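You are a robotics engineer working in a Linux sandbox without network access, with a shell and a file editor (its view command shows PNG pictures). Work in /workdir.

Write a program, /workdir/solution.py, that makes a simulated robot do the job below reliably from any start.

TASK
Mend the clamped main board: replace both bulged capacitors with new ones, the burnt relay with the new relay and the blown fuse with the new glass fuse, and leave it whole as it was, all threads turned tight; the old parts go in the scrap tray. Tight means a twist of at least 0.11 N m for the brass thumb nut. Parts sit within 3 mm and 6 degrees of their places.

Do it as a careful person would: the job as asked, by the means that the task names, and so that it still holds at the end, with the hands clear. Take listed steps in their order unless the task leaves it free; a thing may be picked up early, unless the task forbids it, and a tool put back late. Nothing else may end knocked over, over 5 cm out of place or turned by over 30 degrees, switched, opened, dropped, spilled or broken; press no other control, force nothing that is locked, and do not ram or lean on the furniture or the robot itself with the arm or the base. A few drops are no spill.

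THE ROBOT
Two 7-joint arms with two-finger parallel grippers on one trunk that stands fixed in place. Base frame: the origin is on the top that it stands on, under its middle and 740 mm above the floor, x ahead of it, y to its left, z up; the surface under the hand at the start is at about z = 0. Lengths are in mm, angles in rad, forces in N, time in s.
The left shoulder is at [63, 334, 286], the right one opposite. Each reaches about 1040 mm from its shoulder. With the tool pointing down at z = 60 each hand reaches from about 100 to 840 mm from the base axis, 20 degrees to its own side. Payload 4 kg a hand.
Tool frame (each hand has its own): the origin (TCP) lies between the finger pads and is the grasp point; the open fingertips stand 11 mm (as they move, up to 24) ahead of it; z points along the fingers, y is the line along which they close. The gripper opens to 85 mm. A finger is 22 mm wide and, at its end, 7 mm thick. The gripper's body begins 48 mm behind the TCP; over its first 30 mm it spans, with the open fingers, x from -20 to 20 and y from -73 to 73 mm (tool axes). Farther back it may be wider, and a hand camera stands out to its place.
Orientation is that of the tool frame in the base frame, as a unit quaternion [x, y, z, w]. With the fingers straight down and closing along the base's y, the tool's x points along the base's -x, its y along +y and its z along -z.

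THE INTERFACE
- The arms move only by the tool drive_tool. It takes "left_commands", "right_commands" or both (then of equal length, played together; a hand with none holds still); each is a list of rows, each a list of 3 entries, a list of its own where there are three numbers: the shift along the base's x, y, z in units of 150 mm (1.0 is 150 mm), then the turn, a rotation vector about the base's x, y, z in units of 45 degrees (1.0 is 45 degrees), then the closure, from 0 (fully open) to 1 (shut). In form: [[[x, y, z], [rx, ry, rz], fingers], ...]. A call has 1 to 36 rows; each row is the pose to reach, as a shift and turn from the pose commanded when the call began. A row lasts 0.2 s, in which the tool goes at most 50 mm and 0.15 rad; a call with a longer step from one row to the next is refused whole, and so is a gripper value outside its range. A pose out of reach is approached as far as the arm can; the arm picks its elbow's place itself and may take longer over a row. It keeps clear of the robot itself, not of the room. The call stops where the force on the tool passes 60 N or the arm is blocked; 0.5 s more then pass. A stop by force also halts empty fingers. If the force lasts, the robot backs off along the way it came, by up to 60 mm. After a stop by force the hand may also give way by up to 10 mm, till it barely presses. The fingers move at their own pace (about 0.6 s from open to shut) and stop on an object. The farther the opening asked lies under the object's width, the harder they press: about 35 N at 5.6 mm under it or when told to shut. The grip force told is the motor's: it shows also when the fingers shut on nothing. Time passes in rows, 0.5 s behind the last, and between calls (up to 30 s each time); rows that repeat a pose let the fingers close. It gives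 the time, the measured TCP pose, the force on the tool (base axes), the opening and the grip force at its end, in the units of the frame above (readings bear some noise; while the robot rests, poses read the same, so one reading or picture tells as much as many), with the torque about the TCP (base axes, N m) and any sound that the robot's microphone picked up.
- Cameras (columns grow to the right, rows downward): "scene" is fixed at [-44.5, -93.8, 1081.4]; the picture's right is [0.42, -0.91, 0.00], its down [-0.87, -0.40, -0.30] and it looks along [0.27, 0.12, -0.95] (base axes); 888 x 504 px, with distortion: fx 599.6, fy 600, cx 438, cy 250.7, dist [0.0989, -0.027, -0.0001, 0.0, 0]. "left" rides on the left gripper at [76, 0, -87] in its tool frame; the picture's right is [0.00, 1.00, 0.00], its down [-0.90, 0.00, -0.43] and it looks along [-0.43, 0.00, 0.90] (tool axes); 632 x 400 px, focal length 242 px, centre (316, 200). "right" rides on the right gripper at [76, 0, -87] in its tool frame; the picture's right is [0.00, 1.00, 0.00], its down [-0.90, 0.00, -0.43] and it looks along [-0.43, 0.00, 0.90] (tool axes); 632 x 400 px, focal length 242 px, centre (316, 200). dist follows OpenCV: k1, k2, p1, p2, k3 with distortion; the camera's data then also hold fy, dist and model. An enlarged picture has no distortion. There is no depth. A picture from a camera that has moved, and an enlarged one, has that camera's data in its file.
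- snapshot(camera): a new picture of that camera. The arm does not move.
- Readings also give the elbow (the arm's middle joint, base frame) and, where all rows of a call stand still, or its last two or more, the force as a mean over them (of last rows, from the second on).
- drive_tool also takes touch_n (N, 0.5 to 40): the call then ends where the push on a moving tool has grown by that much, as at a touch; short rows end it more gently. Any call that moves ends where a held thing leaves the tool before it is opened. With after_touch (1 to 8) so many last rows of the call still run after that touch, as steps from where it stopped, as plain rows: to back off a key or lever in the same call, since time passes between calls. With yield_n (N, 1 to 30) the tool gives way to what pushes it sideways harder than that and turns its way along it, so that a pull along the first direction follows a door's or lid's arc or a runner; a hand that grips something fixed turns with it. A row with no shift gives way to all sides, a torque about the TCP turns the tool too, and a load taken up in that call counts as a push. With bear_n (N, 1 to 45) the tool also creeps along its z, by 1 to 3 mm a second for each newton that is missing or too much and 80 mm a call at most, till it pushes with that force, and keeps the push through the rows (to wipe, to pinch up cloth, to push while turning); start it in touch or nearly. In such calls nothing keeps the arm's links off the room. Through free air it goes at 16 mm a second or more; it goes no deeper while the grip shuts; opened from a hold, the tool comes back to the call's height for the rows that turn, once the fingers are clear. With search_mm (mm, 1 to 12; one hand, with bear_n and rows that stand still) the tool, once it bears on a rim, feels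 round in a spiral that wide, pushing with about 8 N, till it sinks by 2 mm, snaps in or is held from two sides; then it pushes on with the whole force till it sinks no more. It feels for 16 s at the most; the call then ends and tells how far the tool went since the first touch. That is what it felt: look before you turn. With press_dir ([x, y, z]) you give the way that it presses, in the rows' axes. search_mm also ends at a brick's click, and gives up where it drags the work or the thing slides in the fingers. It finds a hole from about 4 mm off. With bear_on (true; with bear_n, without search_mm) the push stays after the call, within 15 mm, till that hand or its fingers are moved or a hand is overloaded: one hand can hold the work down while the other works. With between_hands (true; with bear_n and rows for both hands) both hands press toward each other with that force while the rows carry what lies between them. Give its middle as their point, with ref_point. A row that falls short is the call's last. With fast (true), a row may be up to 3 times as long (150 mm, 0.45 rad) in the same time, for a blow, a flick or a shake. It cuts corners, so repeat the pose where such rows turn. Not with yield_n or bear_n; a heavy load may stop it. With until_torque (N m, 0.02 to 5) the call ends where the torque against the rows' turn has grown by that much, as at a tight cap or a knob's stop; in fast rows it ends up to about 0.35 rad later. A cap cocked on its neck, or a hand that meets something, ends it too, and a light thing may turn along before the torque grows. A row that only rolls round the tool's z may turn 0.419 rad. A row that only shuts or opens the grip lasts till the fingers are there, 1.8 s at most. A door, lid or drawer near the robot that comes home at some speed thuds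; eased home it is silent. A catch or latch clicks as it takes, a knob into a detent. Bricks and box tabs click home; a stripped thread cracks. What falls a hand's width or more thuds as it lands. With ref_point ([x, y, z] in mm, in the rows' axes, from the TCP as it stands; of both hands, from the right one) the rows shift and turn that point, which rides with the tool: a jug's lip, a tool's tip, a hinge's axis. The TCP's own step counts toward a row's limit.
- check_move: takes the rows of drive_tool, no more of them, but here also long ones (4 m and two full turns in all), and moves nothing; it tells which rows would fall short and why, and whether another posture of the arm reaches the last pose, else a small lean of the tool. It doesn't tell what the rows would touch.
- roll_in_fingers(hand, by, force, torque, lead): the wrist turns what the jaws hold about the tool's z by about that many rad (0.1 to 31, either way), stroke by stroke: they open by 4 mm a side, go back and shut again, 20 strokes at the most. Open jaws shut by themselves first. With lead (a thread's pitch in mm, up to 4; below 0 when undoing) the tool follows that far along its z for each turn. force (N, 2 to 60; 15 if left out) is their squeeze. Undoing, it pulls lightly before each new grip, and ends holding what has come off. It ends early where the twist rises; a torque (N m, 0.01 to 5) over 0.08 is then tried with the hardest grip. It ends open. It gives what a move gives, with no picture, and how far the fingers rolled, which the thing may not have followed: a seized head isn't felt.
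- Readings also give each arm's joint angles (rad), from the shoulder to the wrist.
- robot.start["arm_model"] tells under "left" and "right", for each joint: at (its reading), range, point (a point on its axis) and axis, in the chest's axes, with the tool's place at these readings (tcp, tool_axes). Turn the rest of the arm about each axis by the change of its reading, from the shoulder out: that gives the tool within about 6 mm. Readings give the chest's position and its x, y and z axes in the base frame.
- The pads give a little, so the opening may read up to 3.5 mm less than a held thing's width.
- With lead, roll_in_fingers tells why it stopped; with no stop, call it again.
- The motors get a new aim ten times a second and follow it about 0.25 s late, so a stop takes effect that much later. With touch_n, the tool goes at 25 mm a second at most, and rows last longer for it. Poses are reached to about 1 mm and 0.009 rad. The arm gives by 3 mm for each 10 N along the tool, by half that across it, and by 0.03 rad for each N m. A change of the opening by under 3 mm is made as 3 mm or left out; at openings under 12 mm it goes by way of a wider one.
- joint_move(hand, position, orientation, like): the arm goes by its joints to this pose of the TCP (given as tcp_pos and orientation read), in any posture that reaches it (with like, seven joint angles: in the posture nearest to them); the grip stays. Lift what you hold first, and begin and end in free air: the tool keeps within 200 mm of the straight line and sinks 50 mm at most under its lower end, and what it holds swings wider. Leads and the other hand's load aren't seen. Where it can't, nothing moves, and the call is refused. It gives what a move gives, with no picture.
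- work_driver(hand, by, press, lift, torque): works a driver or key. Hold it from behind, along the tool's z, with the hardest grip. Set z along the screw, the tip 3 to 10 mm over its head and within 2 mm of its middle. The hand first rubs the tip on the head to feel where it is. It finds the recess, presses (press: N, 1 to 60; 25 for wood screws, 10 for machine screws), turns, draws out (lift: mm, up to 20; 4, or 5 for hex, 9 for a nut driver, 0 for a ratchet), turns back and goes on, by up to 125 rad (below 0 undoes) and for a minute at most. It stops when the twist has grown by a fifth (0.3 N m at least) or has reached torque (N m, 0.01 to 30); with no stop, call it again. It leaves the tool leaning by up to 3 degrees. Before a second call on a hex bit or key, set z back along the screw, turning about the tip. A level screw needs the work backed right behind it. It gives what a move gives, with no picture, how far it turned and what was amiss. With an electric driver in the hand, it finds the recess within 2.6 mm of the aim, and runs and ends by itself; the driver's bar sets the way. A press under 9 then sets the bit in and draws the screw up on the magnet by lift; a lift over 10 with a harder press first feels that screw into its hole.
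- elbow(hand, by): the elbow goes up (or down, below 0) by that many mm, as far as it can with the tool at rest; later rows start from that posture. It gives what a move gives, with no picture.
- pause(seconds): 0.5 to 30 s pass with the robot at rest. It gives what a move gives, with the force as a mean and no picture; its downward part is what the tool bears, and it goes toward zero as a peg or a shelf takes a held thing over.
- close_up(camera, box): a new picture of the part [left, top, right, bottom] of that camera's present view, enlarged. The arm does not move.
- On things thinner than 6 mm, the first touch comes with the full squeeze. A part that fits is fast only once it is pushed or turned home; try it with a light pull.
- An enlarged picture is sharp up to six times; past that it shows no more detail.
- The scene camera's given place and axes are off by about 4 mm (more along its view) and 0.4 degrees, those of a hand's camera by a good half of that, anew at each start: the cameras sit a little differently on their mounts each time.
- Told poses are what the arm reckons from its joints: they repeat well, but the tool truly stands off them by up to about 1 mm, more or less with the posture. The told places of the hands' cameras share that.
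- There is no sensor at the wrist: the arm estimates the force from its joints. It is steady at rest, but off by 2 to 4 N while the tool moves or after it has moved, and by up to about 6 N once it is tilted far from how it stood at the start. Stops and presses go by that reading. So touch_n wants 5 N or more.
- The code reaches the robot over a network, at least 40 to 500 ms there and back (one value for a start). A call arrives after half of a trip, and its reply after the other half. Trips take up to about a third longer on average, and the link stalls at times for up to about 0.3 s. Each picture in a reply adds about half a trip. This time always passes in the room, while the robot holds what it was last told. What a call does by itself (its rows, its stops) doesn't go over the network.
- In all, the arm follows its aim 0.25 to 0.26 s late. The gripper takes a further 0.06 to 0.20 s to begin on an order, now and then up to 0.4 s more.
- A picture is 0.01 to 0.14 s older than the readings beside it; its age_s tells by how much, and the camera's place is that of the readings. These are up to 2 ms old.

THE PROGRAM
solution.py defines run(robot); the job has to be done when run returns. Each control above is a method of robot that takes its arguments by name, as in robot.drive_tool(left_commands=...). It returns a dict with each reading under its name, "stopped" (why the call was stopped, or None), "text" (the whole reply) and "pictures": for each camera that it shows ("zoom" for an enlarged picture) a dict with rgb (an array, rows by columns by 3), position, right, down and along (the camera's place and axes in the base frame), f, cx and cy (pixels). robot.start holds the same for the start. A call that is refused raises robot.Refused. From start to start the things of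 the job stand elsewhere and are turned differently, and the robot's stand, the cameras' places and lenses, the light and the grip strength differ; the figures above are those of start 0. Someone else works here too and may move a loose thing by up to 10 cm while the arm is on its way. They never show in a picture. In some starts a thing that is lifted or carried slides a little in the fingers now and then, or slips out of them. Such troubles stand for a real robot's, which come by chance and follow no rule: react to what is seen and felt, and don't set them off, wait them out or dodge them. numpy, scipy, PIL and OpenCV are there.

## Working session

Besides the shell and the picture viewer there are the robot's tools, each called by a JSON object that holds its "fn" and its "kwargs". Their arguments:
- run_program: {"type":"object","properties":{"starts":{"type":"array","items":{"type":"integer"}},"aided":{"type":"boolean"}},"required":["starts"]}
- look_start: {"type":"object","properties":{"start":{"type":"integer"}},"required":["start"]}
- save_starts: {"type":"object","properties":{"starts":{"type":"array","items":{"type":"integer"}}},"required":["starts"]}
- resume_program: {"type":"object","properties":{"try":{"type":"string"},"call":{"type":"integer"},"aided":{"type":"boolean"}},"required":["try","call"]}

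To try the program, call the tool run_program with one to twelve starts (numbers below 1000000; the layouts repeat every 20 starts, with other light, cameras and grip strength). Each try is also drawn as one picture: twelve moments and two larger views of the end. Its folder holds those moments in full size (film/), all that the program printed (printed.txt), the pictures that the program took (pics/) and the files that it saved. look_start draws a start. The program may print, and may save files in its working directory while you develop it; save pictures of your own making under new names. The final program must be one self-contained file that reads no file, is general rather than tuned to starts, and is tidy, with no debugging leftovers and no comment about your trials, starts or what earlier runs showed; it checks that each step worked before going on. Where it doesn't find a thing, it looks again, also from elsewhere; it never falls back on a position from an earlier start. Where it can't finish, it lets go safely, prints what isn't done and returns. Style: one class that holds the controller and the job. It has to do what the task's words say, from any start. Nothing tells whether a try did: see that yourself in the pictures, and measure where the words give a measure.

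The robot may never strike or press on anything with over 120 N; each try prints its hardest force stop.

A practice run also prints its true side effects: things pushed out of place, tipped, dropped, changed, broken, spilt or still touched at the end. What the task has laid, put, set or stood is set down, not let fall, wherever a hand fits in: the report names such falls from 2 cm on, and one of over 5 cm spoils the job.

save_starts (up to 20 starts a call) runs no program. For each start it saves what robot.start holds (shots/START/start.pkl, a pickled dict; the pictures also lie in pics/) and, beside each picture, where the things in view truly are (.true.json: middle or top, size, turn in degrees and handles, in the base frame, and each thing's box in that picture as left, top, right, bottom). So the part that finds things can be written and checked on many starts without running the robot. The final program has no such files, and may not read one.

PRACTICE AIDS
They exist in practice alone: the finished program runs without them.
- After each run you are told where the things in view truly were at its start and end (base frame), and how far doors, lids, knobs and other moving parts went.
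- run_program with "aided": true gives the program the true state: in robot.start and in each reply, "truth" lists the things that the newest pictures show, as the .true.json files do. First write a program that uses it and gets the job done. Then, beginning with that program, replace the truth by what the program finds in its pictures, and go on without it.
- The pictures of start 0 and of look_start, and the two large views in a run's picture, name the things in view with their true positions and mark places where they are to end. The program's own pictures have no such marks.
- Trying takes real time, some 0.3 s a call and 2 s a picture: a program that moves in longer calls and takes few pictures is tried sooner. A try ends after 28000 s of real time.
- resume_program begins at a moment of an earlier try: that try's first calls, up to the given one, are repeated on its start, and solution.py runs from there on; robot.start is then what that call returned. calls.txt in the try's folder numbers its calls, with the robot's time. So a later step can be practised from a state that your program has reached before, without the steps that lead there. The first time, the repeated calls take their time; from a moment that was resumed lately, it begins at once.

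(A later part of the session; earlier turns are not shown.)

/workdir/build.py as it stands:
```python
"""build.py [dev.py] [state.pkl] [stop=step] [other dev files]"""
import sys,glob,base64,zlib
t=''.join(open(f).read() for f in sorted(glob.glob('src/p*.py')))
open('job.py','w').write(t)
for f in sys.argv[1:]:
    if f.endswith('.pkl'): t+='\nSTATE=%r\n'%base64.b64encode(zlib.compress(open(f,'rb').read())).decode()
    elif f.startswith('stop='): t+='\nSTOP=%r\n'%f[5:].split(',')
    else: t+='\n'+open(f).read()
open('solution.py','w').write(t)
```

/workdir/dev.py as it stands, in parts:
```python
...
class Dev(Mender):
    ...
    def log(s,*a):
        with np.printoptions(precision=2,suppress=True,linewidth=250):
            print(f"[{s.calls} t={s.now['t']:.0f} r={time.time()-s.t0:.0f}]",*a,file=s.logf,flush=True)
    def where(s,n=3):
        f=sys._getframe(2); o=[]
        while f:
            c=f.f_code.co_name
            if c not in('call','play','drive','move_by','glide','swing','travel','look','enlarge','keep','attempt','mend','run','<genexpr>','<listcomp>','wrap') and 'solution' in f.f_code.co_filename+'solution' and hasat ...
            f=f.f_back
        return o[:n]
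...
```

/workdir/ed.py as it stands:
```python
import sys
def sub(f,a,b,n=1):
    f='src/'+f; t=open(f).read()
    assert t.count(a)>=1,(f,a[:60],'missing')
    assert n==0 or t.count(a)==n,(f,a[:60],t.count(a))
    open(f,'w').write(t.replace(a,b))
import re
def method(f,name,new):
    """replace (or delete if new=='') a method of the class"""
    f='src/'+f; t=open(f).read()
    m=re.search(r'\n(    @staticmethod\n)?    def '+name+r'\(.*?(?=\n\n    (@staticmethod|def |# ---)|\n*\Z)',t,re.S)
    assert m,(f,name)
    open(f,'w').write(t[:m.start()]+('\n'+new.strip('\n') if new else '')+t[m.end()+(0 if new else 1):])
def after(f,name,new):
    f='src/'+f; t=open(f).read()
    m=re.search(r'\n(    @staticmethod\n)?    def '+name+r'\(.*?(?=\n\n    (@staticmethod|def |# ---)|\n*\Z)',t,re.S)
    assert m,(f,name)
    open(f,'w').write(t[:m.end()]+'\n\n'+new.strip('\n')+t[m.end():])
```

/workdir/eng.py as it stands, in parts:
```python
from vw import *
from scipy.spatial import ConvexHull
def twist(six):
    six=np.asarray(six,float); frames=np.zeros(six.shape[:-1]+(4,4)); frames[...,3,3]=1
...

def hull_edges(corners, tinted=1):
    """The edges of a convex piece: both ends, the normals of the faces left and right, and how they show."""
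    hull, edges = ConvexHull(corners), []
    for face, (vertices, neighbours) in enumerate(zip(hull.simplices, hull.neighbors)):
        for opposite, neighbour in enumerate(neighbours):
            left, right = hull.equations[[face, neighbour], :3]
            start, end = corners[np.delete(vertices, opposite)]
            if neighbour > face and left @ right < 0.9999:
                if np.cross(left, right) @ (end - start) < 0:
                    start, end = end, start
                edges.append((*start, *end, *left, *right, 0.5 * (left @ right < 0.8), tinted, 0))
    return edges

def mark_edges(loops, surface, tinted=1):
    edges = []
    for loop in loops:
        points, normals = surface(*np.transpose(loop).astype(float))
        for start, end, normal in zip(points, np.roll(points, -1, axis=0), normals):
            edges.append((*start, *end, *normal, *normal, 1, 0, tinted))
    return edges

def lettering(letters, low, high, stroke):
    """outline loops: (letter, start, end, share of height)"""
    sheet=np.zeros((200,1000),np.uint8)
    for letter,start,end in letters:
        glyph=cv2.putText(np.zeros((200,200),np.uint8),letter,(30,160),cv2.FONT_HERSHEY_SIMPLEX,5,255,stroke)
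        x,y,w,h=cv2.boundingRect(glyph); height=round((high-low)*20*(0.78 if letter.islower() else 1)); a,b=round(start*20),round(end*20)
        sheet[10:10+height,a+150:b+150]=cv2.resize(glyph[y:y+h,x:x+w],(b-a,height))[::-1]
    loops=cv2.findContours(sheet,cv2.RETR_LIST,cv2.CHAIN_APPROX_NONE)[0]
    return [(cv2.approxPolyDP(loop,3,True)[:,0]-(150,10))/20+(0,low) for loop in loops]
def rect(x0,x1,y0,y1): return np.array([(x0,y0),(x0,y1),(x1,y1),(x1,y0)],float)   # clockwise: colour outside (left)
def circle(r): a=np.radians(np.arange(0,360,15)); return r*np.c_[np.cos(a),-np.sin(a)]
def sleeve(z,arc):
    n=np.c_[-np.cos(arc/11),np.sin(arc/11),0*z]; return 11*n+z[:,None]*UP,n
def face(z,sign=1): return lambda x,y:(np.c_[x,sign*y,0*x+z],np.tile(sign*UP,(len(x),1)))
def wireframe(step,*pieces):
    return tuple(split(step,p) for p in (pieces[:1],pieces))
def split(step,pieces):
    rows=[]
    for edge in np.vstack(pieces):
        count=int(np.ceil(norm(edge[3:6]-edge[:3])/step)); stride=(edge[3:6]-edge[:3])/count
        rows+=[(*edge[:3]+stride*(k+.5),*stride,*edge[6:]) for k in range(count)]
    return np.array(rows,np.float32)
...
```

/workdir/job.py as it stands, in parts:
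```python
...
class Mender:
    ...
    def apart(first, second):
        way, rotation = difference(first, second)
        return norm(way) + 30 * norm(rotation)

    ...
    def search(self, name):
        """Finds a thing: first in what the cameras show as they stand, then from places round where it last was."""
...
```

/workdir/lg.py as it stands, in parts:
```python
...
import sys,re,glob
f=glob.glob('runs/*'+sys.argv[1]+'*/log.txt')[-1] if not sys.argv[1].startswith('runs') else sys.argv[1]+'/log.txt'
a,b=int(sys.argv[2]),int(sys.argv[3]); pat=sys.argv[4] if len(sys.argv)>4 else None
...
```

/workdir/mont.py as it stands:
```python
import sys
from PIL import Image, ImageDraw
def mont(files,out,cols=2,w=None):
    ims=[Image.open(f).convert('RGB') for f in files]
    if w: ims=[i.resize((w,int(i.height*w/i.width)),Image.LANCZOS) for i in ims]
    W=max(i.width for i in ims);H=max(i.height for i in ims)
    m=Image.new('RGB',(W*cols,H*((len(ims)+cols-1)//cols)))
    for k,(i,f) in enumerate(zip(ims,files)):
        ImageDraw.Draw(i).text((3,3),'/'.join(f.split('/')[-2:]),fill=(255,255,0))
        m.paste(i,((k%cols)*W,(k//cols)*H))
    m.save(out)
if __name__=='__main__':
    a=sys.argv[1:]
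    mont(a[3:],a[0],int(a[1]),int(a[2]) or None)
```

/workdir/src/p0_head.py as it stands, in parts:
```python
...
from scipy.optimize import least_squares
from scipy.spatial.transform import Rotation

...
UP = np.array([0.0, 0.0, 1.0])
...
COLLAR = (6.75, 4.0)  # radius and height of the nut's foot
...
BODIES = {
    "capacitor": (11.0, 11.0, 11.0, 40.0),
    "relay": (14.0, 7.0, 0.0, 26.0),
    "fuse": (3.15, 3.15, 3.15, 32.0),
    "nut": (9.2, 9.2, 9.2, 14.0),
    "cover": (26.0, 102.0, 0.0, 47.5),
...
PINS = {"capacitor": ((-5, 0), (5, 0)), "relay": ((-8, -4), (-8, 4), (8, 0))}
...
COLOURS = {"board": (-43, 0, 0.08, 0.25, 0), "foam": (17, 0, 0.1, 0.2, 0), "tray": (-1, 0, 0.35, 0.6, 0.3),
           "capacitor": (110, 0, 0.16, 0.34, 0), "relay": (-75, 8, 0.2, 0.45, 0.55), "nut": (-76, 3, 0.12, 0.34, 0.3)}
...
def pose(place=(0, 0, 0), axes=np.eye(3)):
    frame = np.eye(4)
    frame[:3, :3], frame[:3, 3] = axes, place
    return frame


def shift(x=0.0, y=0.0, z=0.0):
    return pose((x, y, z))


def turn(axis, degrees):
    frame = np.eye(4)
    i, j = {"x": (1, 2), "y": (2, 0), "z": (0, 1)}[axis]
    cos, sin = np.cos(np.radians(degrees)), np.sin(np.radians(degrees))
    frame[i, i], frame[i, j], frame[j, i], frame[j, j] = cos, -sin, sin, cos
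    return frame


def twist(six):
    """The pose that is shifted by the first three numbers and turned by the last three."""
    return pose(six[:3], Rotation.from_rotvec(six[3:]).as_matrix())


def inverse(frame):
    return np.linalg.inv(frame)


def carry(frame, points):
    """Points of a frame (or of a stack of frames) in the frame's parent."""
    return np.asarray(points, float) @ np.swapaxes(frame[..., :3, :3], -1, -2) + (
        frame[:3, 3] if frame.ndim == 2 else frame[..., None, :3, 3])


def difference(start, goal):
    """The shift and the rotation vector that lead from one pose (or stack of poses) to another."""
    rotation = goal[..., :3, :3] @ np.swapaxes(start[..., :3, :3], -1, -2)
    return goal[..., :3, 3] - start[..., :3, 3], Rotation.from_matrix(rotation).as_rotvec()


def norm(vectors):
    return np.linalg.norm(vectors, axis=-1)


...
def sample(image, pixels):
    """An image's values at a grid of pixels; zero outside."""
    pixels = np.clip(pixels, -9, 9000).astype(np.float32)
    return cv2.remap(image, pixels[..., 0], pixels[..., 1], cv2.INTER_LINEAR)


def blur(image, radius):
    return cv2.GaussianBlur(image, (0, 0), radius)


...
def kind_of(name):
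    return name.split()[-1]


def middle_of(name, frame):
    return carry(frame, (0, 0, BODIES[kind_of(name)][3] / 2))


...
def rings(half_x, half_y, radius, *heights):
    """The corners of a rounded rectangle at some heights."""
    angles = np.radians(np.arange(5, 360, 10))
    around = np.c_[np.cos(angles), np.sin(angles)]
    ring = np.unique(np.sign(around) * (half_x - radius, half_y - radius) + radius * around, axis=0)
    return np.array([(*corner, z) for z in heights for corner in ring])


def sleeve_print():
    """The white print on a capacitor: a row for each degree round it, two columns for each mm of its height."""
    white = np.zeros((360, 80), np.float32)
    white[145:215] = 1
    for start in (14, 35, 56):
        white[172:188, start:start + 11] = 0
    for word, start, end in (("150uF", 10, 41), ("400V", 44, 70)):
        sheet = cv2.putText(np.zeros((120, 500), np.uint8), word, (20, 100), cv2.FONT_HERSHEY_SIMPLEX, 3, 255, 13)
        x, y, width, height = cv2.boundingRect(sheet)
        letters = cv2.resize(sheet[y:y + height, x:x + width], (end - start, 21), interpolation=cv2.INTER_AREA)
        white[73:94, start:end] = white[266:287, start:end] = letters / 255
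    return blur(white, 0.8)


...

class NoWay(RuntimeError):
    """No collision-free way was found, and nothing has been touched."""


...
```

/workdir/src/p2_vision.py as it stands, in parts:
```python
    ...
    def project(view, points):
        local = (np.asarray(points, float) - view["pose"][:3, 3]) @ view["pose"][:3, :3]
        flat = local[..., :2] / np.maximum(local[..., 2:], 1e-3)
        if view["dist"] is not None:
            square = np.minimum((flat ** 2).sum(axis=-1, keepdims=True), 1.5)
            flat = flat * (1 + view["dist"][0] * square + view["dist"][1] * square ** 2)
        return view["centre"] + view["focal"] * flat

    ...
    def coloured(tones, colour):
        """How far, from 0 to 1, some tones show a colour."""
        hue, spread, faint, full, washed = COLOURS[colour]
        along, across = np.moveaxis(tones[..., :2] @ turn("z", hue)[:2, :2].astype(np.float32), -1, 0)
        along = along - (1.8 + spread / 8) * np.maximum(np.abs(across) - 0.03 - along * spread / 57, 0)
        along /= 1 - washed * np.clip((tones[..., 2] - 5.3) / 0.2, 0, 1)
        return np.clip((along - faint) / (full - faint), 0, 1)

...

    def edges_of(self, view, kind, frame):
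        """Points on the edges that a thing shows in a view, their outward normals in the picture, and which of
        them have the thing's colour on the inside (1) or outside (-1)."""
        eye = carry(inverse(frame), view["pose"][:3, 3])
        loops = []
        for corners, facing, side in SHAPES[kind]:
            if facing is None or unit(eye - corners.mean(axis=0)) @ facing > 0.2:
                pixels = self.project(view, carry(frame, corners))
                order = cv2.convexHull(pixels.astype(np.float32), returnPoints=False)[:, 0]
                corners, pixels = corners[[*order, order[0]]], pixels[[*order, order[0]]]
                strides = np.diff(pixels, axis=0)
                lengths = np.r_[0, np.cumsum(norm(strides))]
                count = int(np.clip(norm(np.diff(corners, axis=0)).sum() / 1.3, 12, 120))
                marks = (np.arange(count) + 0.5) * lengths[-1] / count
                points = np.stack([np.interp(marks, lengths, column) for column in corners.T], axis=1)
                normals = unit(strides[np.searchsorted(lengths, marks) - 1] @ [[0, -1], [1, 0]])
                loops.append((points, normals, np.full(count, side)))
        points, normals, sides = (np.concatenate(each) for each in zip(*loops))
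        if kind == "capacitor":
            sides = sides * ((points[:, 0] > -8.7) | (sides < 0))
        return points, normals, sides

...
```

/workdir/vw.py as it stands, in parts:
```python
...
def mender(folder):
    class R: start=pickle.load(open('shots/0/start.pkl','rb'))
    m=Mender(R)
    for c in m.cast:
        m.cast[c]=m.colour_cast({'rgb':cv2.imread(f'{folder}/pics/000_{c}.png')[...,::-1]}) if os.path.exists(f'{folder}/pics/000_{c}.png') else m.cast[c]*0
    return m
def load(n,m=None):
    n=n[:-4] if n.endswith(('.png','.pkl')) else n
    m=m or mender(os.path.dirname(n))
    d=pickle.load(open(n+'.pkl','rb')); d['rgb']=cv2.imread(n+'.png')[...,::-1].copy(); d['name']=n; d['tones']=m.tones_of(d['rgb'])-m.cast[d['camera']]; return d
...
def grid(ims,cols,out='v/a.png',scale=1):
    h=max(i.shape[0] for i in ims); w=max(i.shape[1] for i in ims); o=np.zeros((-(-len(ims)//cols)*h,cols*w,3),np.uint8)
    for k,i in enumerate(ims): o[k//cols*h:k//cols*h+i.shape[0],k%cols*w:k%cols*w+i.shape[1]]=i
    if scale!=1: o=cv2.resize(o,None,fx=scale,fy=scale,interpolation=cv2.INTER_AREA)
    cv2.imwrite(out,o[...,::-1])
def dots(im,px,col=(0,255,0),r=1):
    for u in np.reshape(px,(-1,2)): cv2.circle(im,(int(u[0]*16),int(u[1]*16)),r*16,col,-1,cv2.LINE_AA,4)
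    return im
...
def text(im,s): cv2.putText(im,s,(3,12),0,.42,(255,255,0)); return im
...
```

```bash
cd /workdir && cp -r src src_old4 && python3 - <<'E'
from ed import *
t=open('src/p0_head.py').read()
a=t.index('def sleeve_print():'); b=t.index('class NoWay')
t=t[:a]+'''def hull_edges(corners, tinted=1):
    """The edges of a convex piece: both ends, the normals to the left and right, and how each edge shows."""
    hull, edges = ConvexHull(corners), []
    for face, (vertices, neighbours) in enumerate(zip(hull.simplices, hull.neighbors)):
        for opposite, neighbour in enumerate(neighbours):
            left, right = hull.equations[[face, neighbour], :3]
            ends = corners[np.delete(vertices, opposite)]
            if neighbour > face and left @ right < 0.9999:
                start, end = ends if np.cross(left, right) @ (ends[1] - ends[0]) > 0 else ends[::-1]
                edges.append((*start, *end, *left, *right, 0.5 * (left @ right < 0.8), tinted, 0))
    return edges


def mark_edges(loops, surface, tinted=1):
    """The same for marks on a surface. Their outlines run with the thing's colour on the left."""
    edges = []
    for loop in loops:
        points, normals = surface(*np.transpose(loop).astype(float))
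        edges += [(*start, *end, *normal, *normal, 1, 0, tinted)
                  for start, end, normal in zip(points, np.roll(points, -1, axis=0), normals)]
    return edges


def end_face(height, facing=1):
    return lambda x, y: (np.c_[x, facing * y, 0 * x + height], np.outer(1 + 0 * x, facing * UP))


def sleeve(radius):
    """A cylinder's side, by height and by arc from its -x side."""
    def surface(z, arc):
        normals = np.c_[-np.cos(arc / radius), np.sin(arc / radius), 0 * z]
        return radius * normals + np.outer(z, UP), normals
    return surface


def oblong(x0, x1, y0, y1, pieces=1):
    return np.r_[np.linspace((x0, y0), (x0, y1), pieces + 1), np.linspace((x1, y1), (x1, y0), pieces + 1)]


def circle(radius, step=15):
    angles = np.radians(np.arange(0, 360, step))
    return radius * np.c_[np.cos(angles), -np.sin(angles)]


def lettering(word, starts, ends, stroke):
    """The outlines of letters that stand 4 mm high across the x axis, each between its start and end."""
    sheet = np.zeros((100, 1000), np.uint8)
    for letter, start, end in zip(word, starts, ends):
        glyph = cv2.putText(np.zeros((200, 200), np.uint8), letter, (30, 160), cv2.FONT_HERSHEY_SIMPLEX, 5, 255, stroke)
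        x, y, width, height = cv2.boundingRect(glyph)
        box = sheet[10:72 if letter.islower() else 90, round(20 * start) + 150:round(20 * end) + 150]
        box[:] = cv2.resize(glyph[y:y + height, x:x + width], box.shape[::-1])[::-1]
    loops = cv2.findContours(sheet, cv2.RETR_LIST, cv2.CHAIN_APPROX_NONE)[0]
    return [(cv2.approxPolyDP(loop, 3, True)[:, 0] - (150, 50)) / 20 for loop in loops]


def wireframe(step, body, *details):
    """A thing's edges cut into short bits (middle, stride, and on as for an edge): the plain body's, then all."""
    bits = []
    for edges in (body, body + sum(details, [])):
        edges = np.array(edges)
        counts = np.ceil(norm(edges[:, 3:6] - edges[:, :3]) / step).astype(int)
        shares = np.concatenate([np.arange(count) + 0.5 for count in counts])[:, None]
        edges[:, 3:6] = (edges[:, 3:6] - edges[:, :3]) / counts[:, None]
        edges = np.repeat(edges, counts, axis=0)
        edges[:, :3] += shares * edges[:, 3:6]
        bits.append(edges.astype(np.float32))
    return bits


RATING = lettering("150uF400V", (5.4, 8.3, 11.3, 14.4, 17.6, 22.3, 25.4, 28.4, 31.2),
                   (8.1, 11.1, 14.1, 17.2, 20.6, 25.4, 28.2, 31.2, 34.8), 18)
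VOLTAGE = lettering("12V", (-5.1, -2.0, 1.1), (-2.4, 0.8, 4.9), 13)
WIREFRAMES = {
    "capacitor": wireframe(
        2, hull_edges(np.vstack([rings(11, 11, 11, 0.8, 39.2), rings(10.2, 10.2, 10.2, 0, 40)])),
        *(hull_edges(rings(0.6, 0.6, 0.6, -5.7, -0.2)[::5] + (x, y, 0), 0) for x, y in PINS["capacitor"]),
        mark_edges([circle(9)], end_face(40.3)),
        mark_edges([oblong(-7, 7, -0.25, 0.25), oblong(-0.25, 0.25, -7, 7)], end_face(40.3), 0),
        mark_edges([oblong(0.8, 39.2, -6.3, 6.3, 5), *(oblong(z, z + 5.4, 1.1, -1.1) for z in (6.6, 17.3, 28)),
                    *(loop + (0, arc) for loop in RATING for arc in (-18.2, 18.2))], sleeve(11))),
    "relay": wireframe(
        2, hull_edges(rings(13.8, 6.8, 0, 0.2, 25.8)),
        *(hull_edges(rings(1.6, 0.5, 0, -5.4, -0.2) + (x, y, 0), 0) for x, y in PINS["relay"]),
        mark_edges([[(-11, 0), (-4.8, 4.1), (-4.8, -4.1)], *(loop[:, ::-1] * (1, -1) + (3.6, 0) for loop in VOLTAGE)],
                   end_face(26))),
    "nut": wireframe(
        2, hull_edges(rings(9, 9, 9, COLLAR[1], 14)), hull_edges(rings(*[COLLAR[0]] * 3, 0, COLLAR[1] - 0.2), 0),
        mark_edges([circle(2.8, 30)], end_face(14), 0), mark_edges([circle(2.8, 30)], end_face(0, -1), 0)),
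    "fuse": wireframe(
        2, hull_edges(rings(3.15, 3.15, 3.15, 0, 32), 0),
        mark_edges([np.c_[np.full(16, z), np.arange(16) * 1.237] for z in (6.4, 25.6)], sleeve(3.15), 0)),
    "tray": wireframe(6, hull_edges(rings(75, 60, 12, 0, 28))),
    "foam": wireframe(6, hull_edges(rings(108.5, 26.5, 0, 0, 20))),
}

# The ways that each plain body can rest, and the turns about its middle that change little but its details.
RESTS = {"capacitor": (0, 90), "relay": (0, 90), "nut": (0, 90, 180), "fuse": (90,), "tray": (0,), "foam": (0,)}
LIKENESSES = {
    "capacitor": [turn("x", tilt) @ turn("z", roll) for tilt in (0, 180) for roll in range(0, 360, 3)],
    "relay": [turn("y", tilt) @ turn("z", roll) for tilt in range(0, 360, 90) for roll in (0, 180)],
    "nut": [np.eye(4), shift(z=COLLAR[1]) @ turn("x", 180)],
}


'''+t[b:]
t=t.replace('from scipy.spatial.transform','from scipy.spatial import ConvexHull\nfrom scipy.spatial.transform')
t=t.replace('''    return pose(six[:3], Rotation.from_rotvec(six[3:]).as_matrix())''','''    six = np.asarray(six, float)
    frames = np.tile(np.eye(4), six.shape[:-1] + (1, 1))
    frames[..., :3, :3], frames[..., :3, 3] = Rotation.from_rotvec(six[..., 3:]).as_matrix(), six[..., :3]
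    return frames''').replace('"""The pose that is shifted by the first three numbers and turned by the last three."""','"""The pose (or stack of poses) that is shifted by three numbers and turned by three more."""')
open('src/p0_head.py','w').write(t)
t=open('src/p2_vision.py').read()
a=t.index('    def edges_of(')
t=t[:a]+'''    def edge_map(self, view, name, middle, softness, plain=False):
        """A view reduced to the directions of its edges and of the rise of a thing's colour, blurred by so many mm."""
        kind = kind_of(name)
        pixels = max(softness * view["focal"][0] / norm(middle - view["pose"][:3, 3]), 0.7)
        shrink, tinted = min(1, 1.5 / pixels), kind in COLOURS and name != "burnt relay"
        colour = self.coloured(view["tones"], kind) if tinted else 0 * view["tones"][..., 0]
        layers = np.dstack([view["tones"] * (1, 1, 0.6), colour]).astype(np.float32)
        layers = blur(cv2.resize(layers, None, fx=shrink, fy=shrink, interpolation=cv2.INTER_AREA), pixels * shrink)
        down, right = np.gradient(layers, axis=(0, 1))
        slopes, near = right + 1j * down, np.ones((7, 7))
        lines = (slopes[..., :3] ** 2).sum(axis=2) / (cv2.dilate(norm(slopes[..., :3]) ** 2, near) + 4e-4)
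        rise = slopes[..., 3] / (cv2.dilate(np.abs(slopes[..., 3]), near) + 0.05)
        return {**view, "focal": view["focal"] * shrink, "centre": (view["centre"] + 0.5) * shrink - 0.5,
                "edges": np.dstack([lines, rise]).astype(np.complex64).view(np.float32), "tinted": tinted,
                "kind": kind, "bits": WIREFRAMES[kind][not plain]}

    @staticmethod
    def bits_in_sight(chart, frames):
        """Pairs of a frame and a bit of edge that shows; how clearly it does, and which side has the colour."""
        points, _, lefts, rights, looks = np.split(chart["bits"], 5, axis=1)
        creased, tinted, marked = looks.T
        eyes = carry(inverse(frames), [chart["pose"][:3, 3]])[:, 0].astype(np.float32)
        left, right = (eyes @ normals.T - (points * normals).sum(axis=1) for normals in (lefts, rights))
        outline = (left > 0) != (right > 0)
        clarity = np.where(outline, 1, creased * np.clip(np.minimum(left, right) * (3 / norm(eyes))[:, None] - 0.6, 0, 1))
        which, bit = np.nonzero(clarity)
        half_x, half_y, radius, _ = BODIES[chart["kind"]]
        under, sight = COLLAR[1] * (chart["kind"] == "nut") - points[bit, 2], eyes[which] - points[bit]
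        x, y = np.abs(points[bit, :2] + sight[:, :2] * (under / np.maximum(sight[:, 2], 1e-3))[:, None]).T
        covered = np.hypot(np.maximum(x - half_x + radius, 0), np.maximum(y - half_y + radius, 0)) <= radius
        which, bit = (each[~covered | (under < 0.1)] for each in (which, bit))
        sides = np.where(outline[which, bit], tinted[bit] * np.sign(left[which, bit]), marked[bit])
        return which, bit, clarity[which, bit], sides * chart["tinted"]

    def support(self, chart, frames):
        """For each frame: the length of the thing's edges that an edge map bears out, and of those that should show."""
        if len(frames) > 400:
            return np.hstack([self.support(chart, part) for part in np.array_split(frames, 1 + len(frames) // 400)])
        which, bit, clarity, sides = self.bits_in_sight(chart, frames)
        seen = (inverse(chart["pose"]) @ frames).astype(np.float32)[which, :3]
        points, strides = (np.einsum("nij,nj->ni", seen[:, :, :3], chart["bits"][bit, at:at + 3]) for at in (0, 3))
        points += seen[:, :, 3]
        flat = points[:, :2] / points[:, 2:]
        across = (strides[:, :2] - flat * strides[:, 2:]) @ (-1j, 1)
        lengths = np.abs(across) + 1e-6
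        pixels = chart["centre"] + chart["focal"] * flat
        values = sample(chart["edges"], np.pad(pixels, ((0, 1000 - len(bit) % 1000), (0, 0))).reshape(-1, 1000, 2))
        lines, rise = values.reshape(-1, 4)[:len(bit)].view(np.complex64).T
        lines, rise = (lines * np.conj(across / lengths) ** 2).real, (rise * np.conj(across / lengths)).real
        lengths *= clarity * ((pixels > 0) & (pixels < chart["edges"].shape[1::-1])).all(axis=1)
        borne = lengths * np.where(sides, (lines + sides * rise) / 2, lines)
        return np.array([np.bincount(which, each, len(frames)) for each in (borne, lengths)])

    def merit(self, charts, frames):
        return sum((1, -0.2) @ self.support(chart, frames) for chart in charts)

    def climb(self, levels, placing, values, width):
        """Improves six values by sampling round them, on ever finer edge maps; returns their merit and them.

        Placing turns the values into a frame; each is likely to lie within 1 of zero, and within width of its best.
        """
        covariance = np.eye(6) * np.square(width)
        for charts in levels:
            for _ in range(4):
                steps = self.random.multivariate_normal(np.zeros(6), covariance, 32)
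                tries = values + np.vstack([steps, -steps])
                best = tries[np.argsort(norm(tries) ** 2 - self.merit(charts, placing(tries)))[:8]] - values
                values, covariance = values + best.mean(axis=0), 0.3 * covariance + 0.7 * best.T @ best / 8
        return self.merit(levels[-1], placing(values[None]))[0] - values @ values, values

    def best_few(self, merits, frames, count, gap):
        """The indices of the best frames that lie apart from each other."""
        kept = []
        for index in np.argsort(-merits)[:300]:
            if len(kept) < count and all(self.apart(frames[index], frames[other]) > gap for other in kept):
                kept.append(index)
        return kept

    def locate(self, views, name, starts, basis, spread, trust=0.0):
        """A thing's pose near one of the starts, and the share of its edges that the views bear out.

        It may be shifted along and turned about the axes of the basis; spread tells how far (mm, degrees).
        Trust is the merit that it takes, for each radian, to believe that the thing is another way round.
        """
        kind, middle = kind_of(name), middle_of(name, starts[0])
        grain = max(1, BODIES[kind][0] / 30)
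        spread = np.array(spread) * [1, 1, 1, *[np.pi / 180] * 3]
        fine = np.minimum(1, grain * np.array([0.8] * 3 + [0.04] * 3) / spread)

        def levels(views, *softnesses, plain=False):
            return [[self.edge_map(view, name, middle, grain * softness, plain) for view in views]
                    for softness in softnesses]

        def round_(start):
            return lambda values: basis @ twist(values * spread) @ inverse(basis) @ start

        rough = levels(views, *((1.2, 0.8, 0.5) if kind == "fuse" else (2.2, 1.2, 0.7)), plain=True)
        starts = np.repeat(starts, max(40, 600 // len(starts)), axis=0)
        tries = self.random.normal(0, 1.1, (len(starts), 6))
        frames = round_(starts)(tries)
        found = [(*self.climb(rough, round_(starts[index]), tries[index], 0.6), starts[index])
                 for index in self.best_few(self.merit(rough[0], frames) - norm(tries) ** 2, frames, 3, 6)]
        _, values, start = max(found, key=lambda each: each[0])
        frame = round_(start)(values)
        if len(views) > 1:
            own = [self.climb(levels([view], 1, 0.5, plain=True), lambda six: round_(frame)(six * fine), 0 * values, 1)
                   for view in views]
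            views = [{**view, "pose": frame @ inverse(round_(frame)(six * fine)) @ view["pose"]}
                     for view, (_, six) in zip(views, own)]
        sharp, centre = levels(views, 0.5, 0.3), shift(z=BODIES[kind][3] / 2)
        turns = centre @ np.array(LIKENESSES.get(kind, [np.eye(4)])) @ inverse(centre)
        doubts = trust * norm(difference(np.eye(4), turns)[1])
        found = [(self.climb(sharp, round_(start @ turns[index]), values, fine), index)
                 for index in self.best_few(self.merit(sharp[0], frame @ turns) - doubts, turns, 4, 12)]
        (_, values), index = max(found, key=lambda each: each[0][0] - doubts[each[1]])
        frame = round_(start @ turns[index])(values)
        borne, shown = sum(self.support(chart, frame[None])[:, 0] for chart in sharp[0])
        return frame, borne / max(shown, 20)

    @staticmethod
    def resting_poses(kind):
        """The ways that a plain body can rest with its middle at the origin."""
        half_x, half_y, radius, height = BODIES[kind]
        poses = []
        for tilt, roll in product(RESTS[kind], (0, 90) if kind == "relay" else (0,)):
            upright = tilt != 90
            headings = [0] if upright and radius == half_x else range(0, 360 if kind == "nut" else 180, 15)
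            if not (upright and roll):
                poses += [turn("z", heading) @ turn("x", tilt) @ turn("z", roll) @ shift(z=-height / 2)
                          for heading in headings]
        return np.array(poses)

    def best_pose(self, views, name, middle):
        """Of all the ways that a thing may rest round a point, the one that suits the views best, and how well."""
        kind, spread = kind_of(name), (3, 3, 2.5 if len(views) > 1 else 1, 8, 8, 8)
        if kind in ("tray", "foam"):
            middle, spread = (*middle[:2], BODIES[kind][3] / 2), (12, 12, 0.02, 0.02, 0.02, 8)
        return self.locate(views, name, shift(*middle) @ self.resting_poses(kind), shift(*middle), spread)
'''
open('src/p2_vision.py','w').write(t)
E
python3 build.py && cat > c9.py <<'E'
from vw import *
import time,sys,re
def show(m,v,name,F,crop=300,label=''):
    kind=kind_of(name); c=m.edge_map(v,name,middle_of(kind,F),.3); w,b,cl,sd=m.bits_in_sight(c,F[None]); u=m.project(v,carry(F,c['bits'][b,:3]))
    c=(u.min(0)+u.max(0))/2; r=max(np.ptp(u,axis=0).max()*.6,10); z=crop/2/r; M=np.array([[z,0,crop/2-c[0]*z],[0,z,crop/2-c[1]*z]])
    im=cv2.warpAffine(v['rgb'],M,(crop,crop),flags=cv2.INTER_LINEAR); im=np.clip(im*max(1,100/im.mean()),0,255).astype(np.uint8); u=u*z+M[:,2]
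    o=dots(im.copy(),u); return text(cv2.addWeighted(im,.3,o,.7,0),label)
def groups(R):
    g=[];cur=[]
    for l in open(R+'/log.txt'):
        a=re.search(r'pic (\S+examine\S+)',l)
        if a: cur.append(R+'/'+a[1]+'.png')
        a=re.search(r'best ([a-z ]+) (\d) \[(.*?)\] (\S+)',l)
        if a: g.append((a[1],cur[-int(a[2]):],np.array(a[3].split(),float),float(a[4]))); cur=[]
    return g
if __name__=='__main__':
  out=[]
  for R in sys.argv[3:]:
    m=mender('runs/'+R); n=0
    for k,fs,mid,sh in groups('runs/'+R):
        if kind_of(k) not in sys.argv[1] or n>=int(sys.argv[2]): continue
        n+=1; V=[load(f,m) for f in fs]; t=time.time(); F,sc=m.best_pose(V,k,mid)
        print(R[4:],fs[0].split('/')[-1][:4],k[:5],len(V),'%.1fs'%(time.time()-t),middle_of(k,F),'z',F[:3,2],'x',F[:3,0],'old',sh,'%.2f'%sc,flush=True)
        out+=[show(m,V[-1],k,F,200,'%.2f'%sc)]
  grid(out,9,f'v/{sys.argv[1][:3]}.png')
E
export OMP_NUM_THREADS=1; A="014_start201 014_start205 014_start208 014_start217"; python3 c9.py capacitor 9 $A > o1.txt 2>&1 & python3 c9.py relay,tray,foam 5 $A > o2.txt 2>&1; wait; cat o1.txt o2.txt; python3 mont.py v/a.png 1 0 v/cap.png v/rel.png
```

```text
start201 v027 capac 2 3.8s [471.05 -78.34  11.78] z [ 0.91 -0.42 -0.  ] x [-0.42 -0.91 -0.01] old 0.85 0.39
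start201 v032 capac 2 3.6s [155.74 -31.16  11.25] z [-0.88 -0.47 -0.  ] x [-0.47  0.88  0.  ] old 0.83 0.43
start201 v053 capac 2 3.4s [ 478.42 -153.92   11.3 ] z [ 0.45 -0.89 -0.02] x [-0.24 -0.14  0.96] old 0.88 0.45
start205 v028 capac 2 3.8s [ 359.79 -182.64   11.87] z [-0.95  0.3  -0.  ] x [ 0.3   0.95 -0.01] old 0.85 0.40
start205 v033 capac 2 3.6s [342.57 -89.01  39.08] z [-0.02 -0.99 -0.11] x [-0.12 -0.11  0.99] old 0.02 0.09
start205 v037 capac 2 3.8s [ 470.97 -282.71    8.02] z [ 0.04 -1.    0.01] x [ 0.71  0.03 -0.71] old 0.8 0.35
start205 v059 capac 2 3.7s [ 359.95 -182.91   12.16] z [-0.96  0.29 -0.  ] x [ 0.29  0.96 -0.03] old 0.84 0.38
start205 v064 capac 2 3.6s [ 359.75 -182.79   11.72] z [-0.96  0.29 -0.03] x [ 0.29  0.96 -0.02] old 0.85 0.36
start205 v069 capac 2 3.4s [ 359.95 -182.75   12.62] z [-0.96  0.29  0.  ] x [ 0.29  0.96 -0.02] old 0.85 0.36
start205 v074 capac 2 3.3s [ 359.51 -182.69   11.83] z [-0.96  0.29 -0.03] x [0.29 0.96 0.  ] old 0.85 0.35
start205 v079 capac 2 2.6s [ 359.51 -182.68   11.8 ] z [-0.96  0.29 -0.04] x [ 0.29  0.96 -0.01] old 0.85 0.35
start208 v027 capac 2 2.2s [ 325.26 -177.67   11.36] z [ 0.8  0.6 -0. ] x [ 0.6 -0.8 -0. ] old 0.83 0.40
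start208 v032 capac 2 2.2s [153.65 -77.7   11.66] z [-0.24 -0.97  0.01] x [-0.97  0.24  0.01] old 0.89 0.43
start217 v027 capac 2 2.1s [476.46 -74.31  11.78] z [-0.87 -0.49  0.  ] x [-0.49  0.87 -0.01] old 0.85 0.45
start217 v032 capac 2 2.3s [158.47  37.65  11.38] z [ 0.7  -0.71 -0.03] x [-0.71 -0.7  -0.  ] old 0.86 0.38
start217 v066 capac 2 2.6s [161.24 161.94  11.16] z [-0.04  1.    0.01] x [-0.97 -0.04  0.24] old 0.91 0.44
start217 v080 capac 2 2.3s [157.78 149.1   11.49] z [-0.05  1.   -0.01] x [0.97 0.05 0.25] old 0.92 0.45
start217 v087 capac 2 2.6s [107.46 157.67  11.94] z [ 0.67 -0.75  0.01] x [-0.54 -0.47  0.7 ] old 0.87 0.42
start217 v093 capac 2 2.9s [292.16 206.12  32.61] z [-1.   -0.01 -0.03] x [-0.03  0.2   0.98] old 0.13 0.17
start217 v095 capac 2 2.9s [354.2  180.88  42.26] z [ 0.53 -0.83  0.19] x [-0.04  0.2   0.98] old 0.01 0.05
start217 v098 capac 2 3.4s [108.78 157.57  20.84] z [ 0.  0. -1.] x [-0.05 -1.   -0.  ] old 0.81 0.38
start217 v106 capac 2 3.3s [162.78 207.24  10.65] z [-0.02  1.    0.  ] x [-0.97 -0.02  0.23] old 0.9 0.47
start201 v017 tray 1 1.0s [420.28 381.33  13.99] z [0. 0. 1.] x [ 1.  0. -0.] old 0.96 0.63
start201 v021 foam 1 0.8s [ 327.44 -129.76   10.  ] z [ 0. -0.  1.] x [ 1.  0. -0.] old 0.93 0.72
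start201 v037 relay 2 2.7s [377.03  19.68  30.5 ] z [-0.03  0.02 -1.  ] x [ 1.   -0.02 -0.03] old 0.07 0.09
start201 v040 relay 3 3.6s [377.46 -64.22   7.31] z [ 0.46  0.89 -0.03] x [ 0.89 -0.46  0.  ] old 0.91 0.59
start205 v017 tray 1 1.0s [424.25 279.5   13.99] z [ 0. -0.  1.] x [ 1.   -0.01 -0.  ] old 0.95 0.55
start205 v022 foam 1 0.8s [ 328.   -229.59   10.  ] z [-0. -0.  1.] x [ 1. -0.  0.] old 0.92 0.71
start205 v042 relay 3 3.7s [159.96  38.74   7.74] z [ 0.99 -0.13 -0.  ] x [-0.13 -0.99 -0.  ] old 0.7 0.58
start208 v017 tray 1 0.9s [367.8  280.06  13.99] z [-0. -0.  1.] x [1. 0. 0.] old 0.95 0.63
start208 v021 foam 1 0.7s [ 277.5  -229.77   10.  ] z [-0. -0.  1.] x [1. 0. 0.] old 0.92 0.74
start208 v037 relay 3 3.5s [416.42 -66.74   7.63] z [ 0.32  0.95 -0.01] x [ 0.95 -0.32  0.03] old 0.92 0.61
start217 v017 tray 1 0.9s [421.56 332.02  13.99] z [0. 0. 1.] x [ 1. -0. -0.] old 0.96 0.61
start217 v021 foam 1 0.8s [ 328.81 -179.58   10.  ] z [0. 0. 1.] x [ 1. -0. -0.] old 0.92 0.74
start217 v037 relay 3 3.8s [ 295.31 -226.29    7.8 ] z [-0.05 -1.    0.01] x [-1.    0.05 -0.01] old 0.89 0.60
start217 v138 relay 3 3.5s [ 281.29 -277.95    7.3 ] z [-1.  0. -0.] x [0. 1. 0.] old 0.91 0.66
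start217 v149 relay 3 3.7s [157.61 232.82   7.48] z [ 1.   -0.01  0.01] x [-0.01 -1.    0.02] old 0.91 0.61
```

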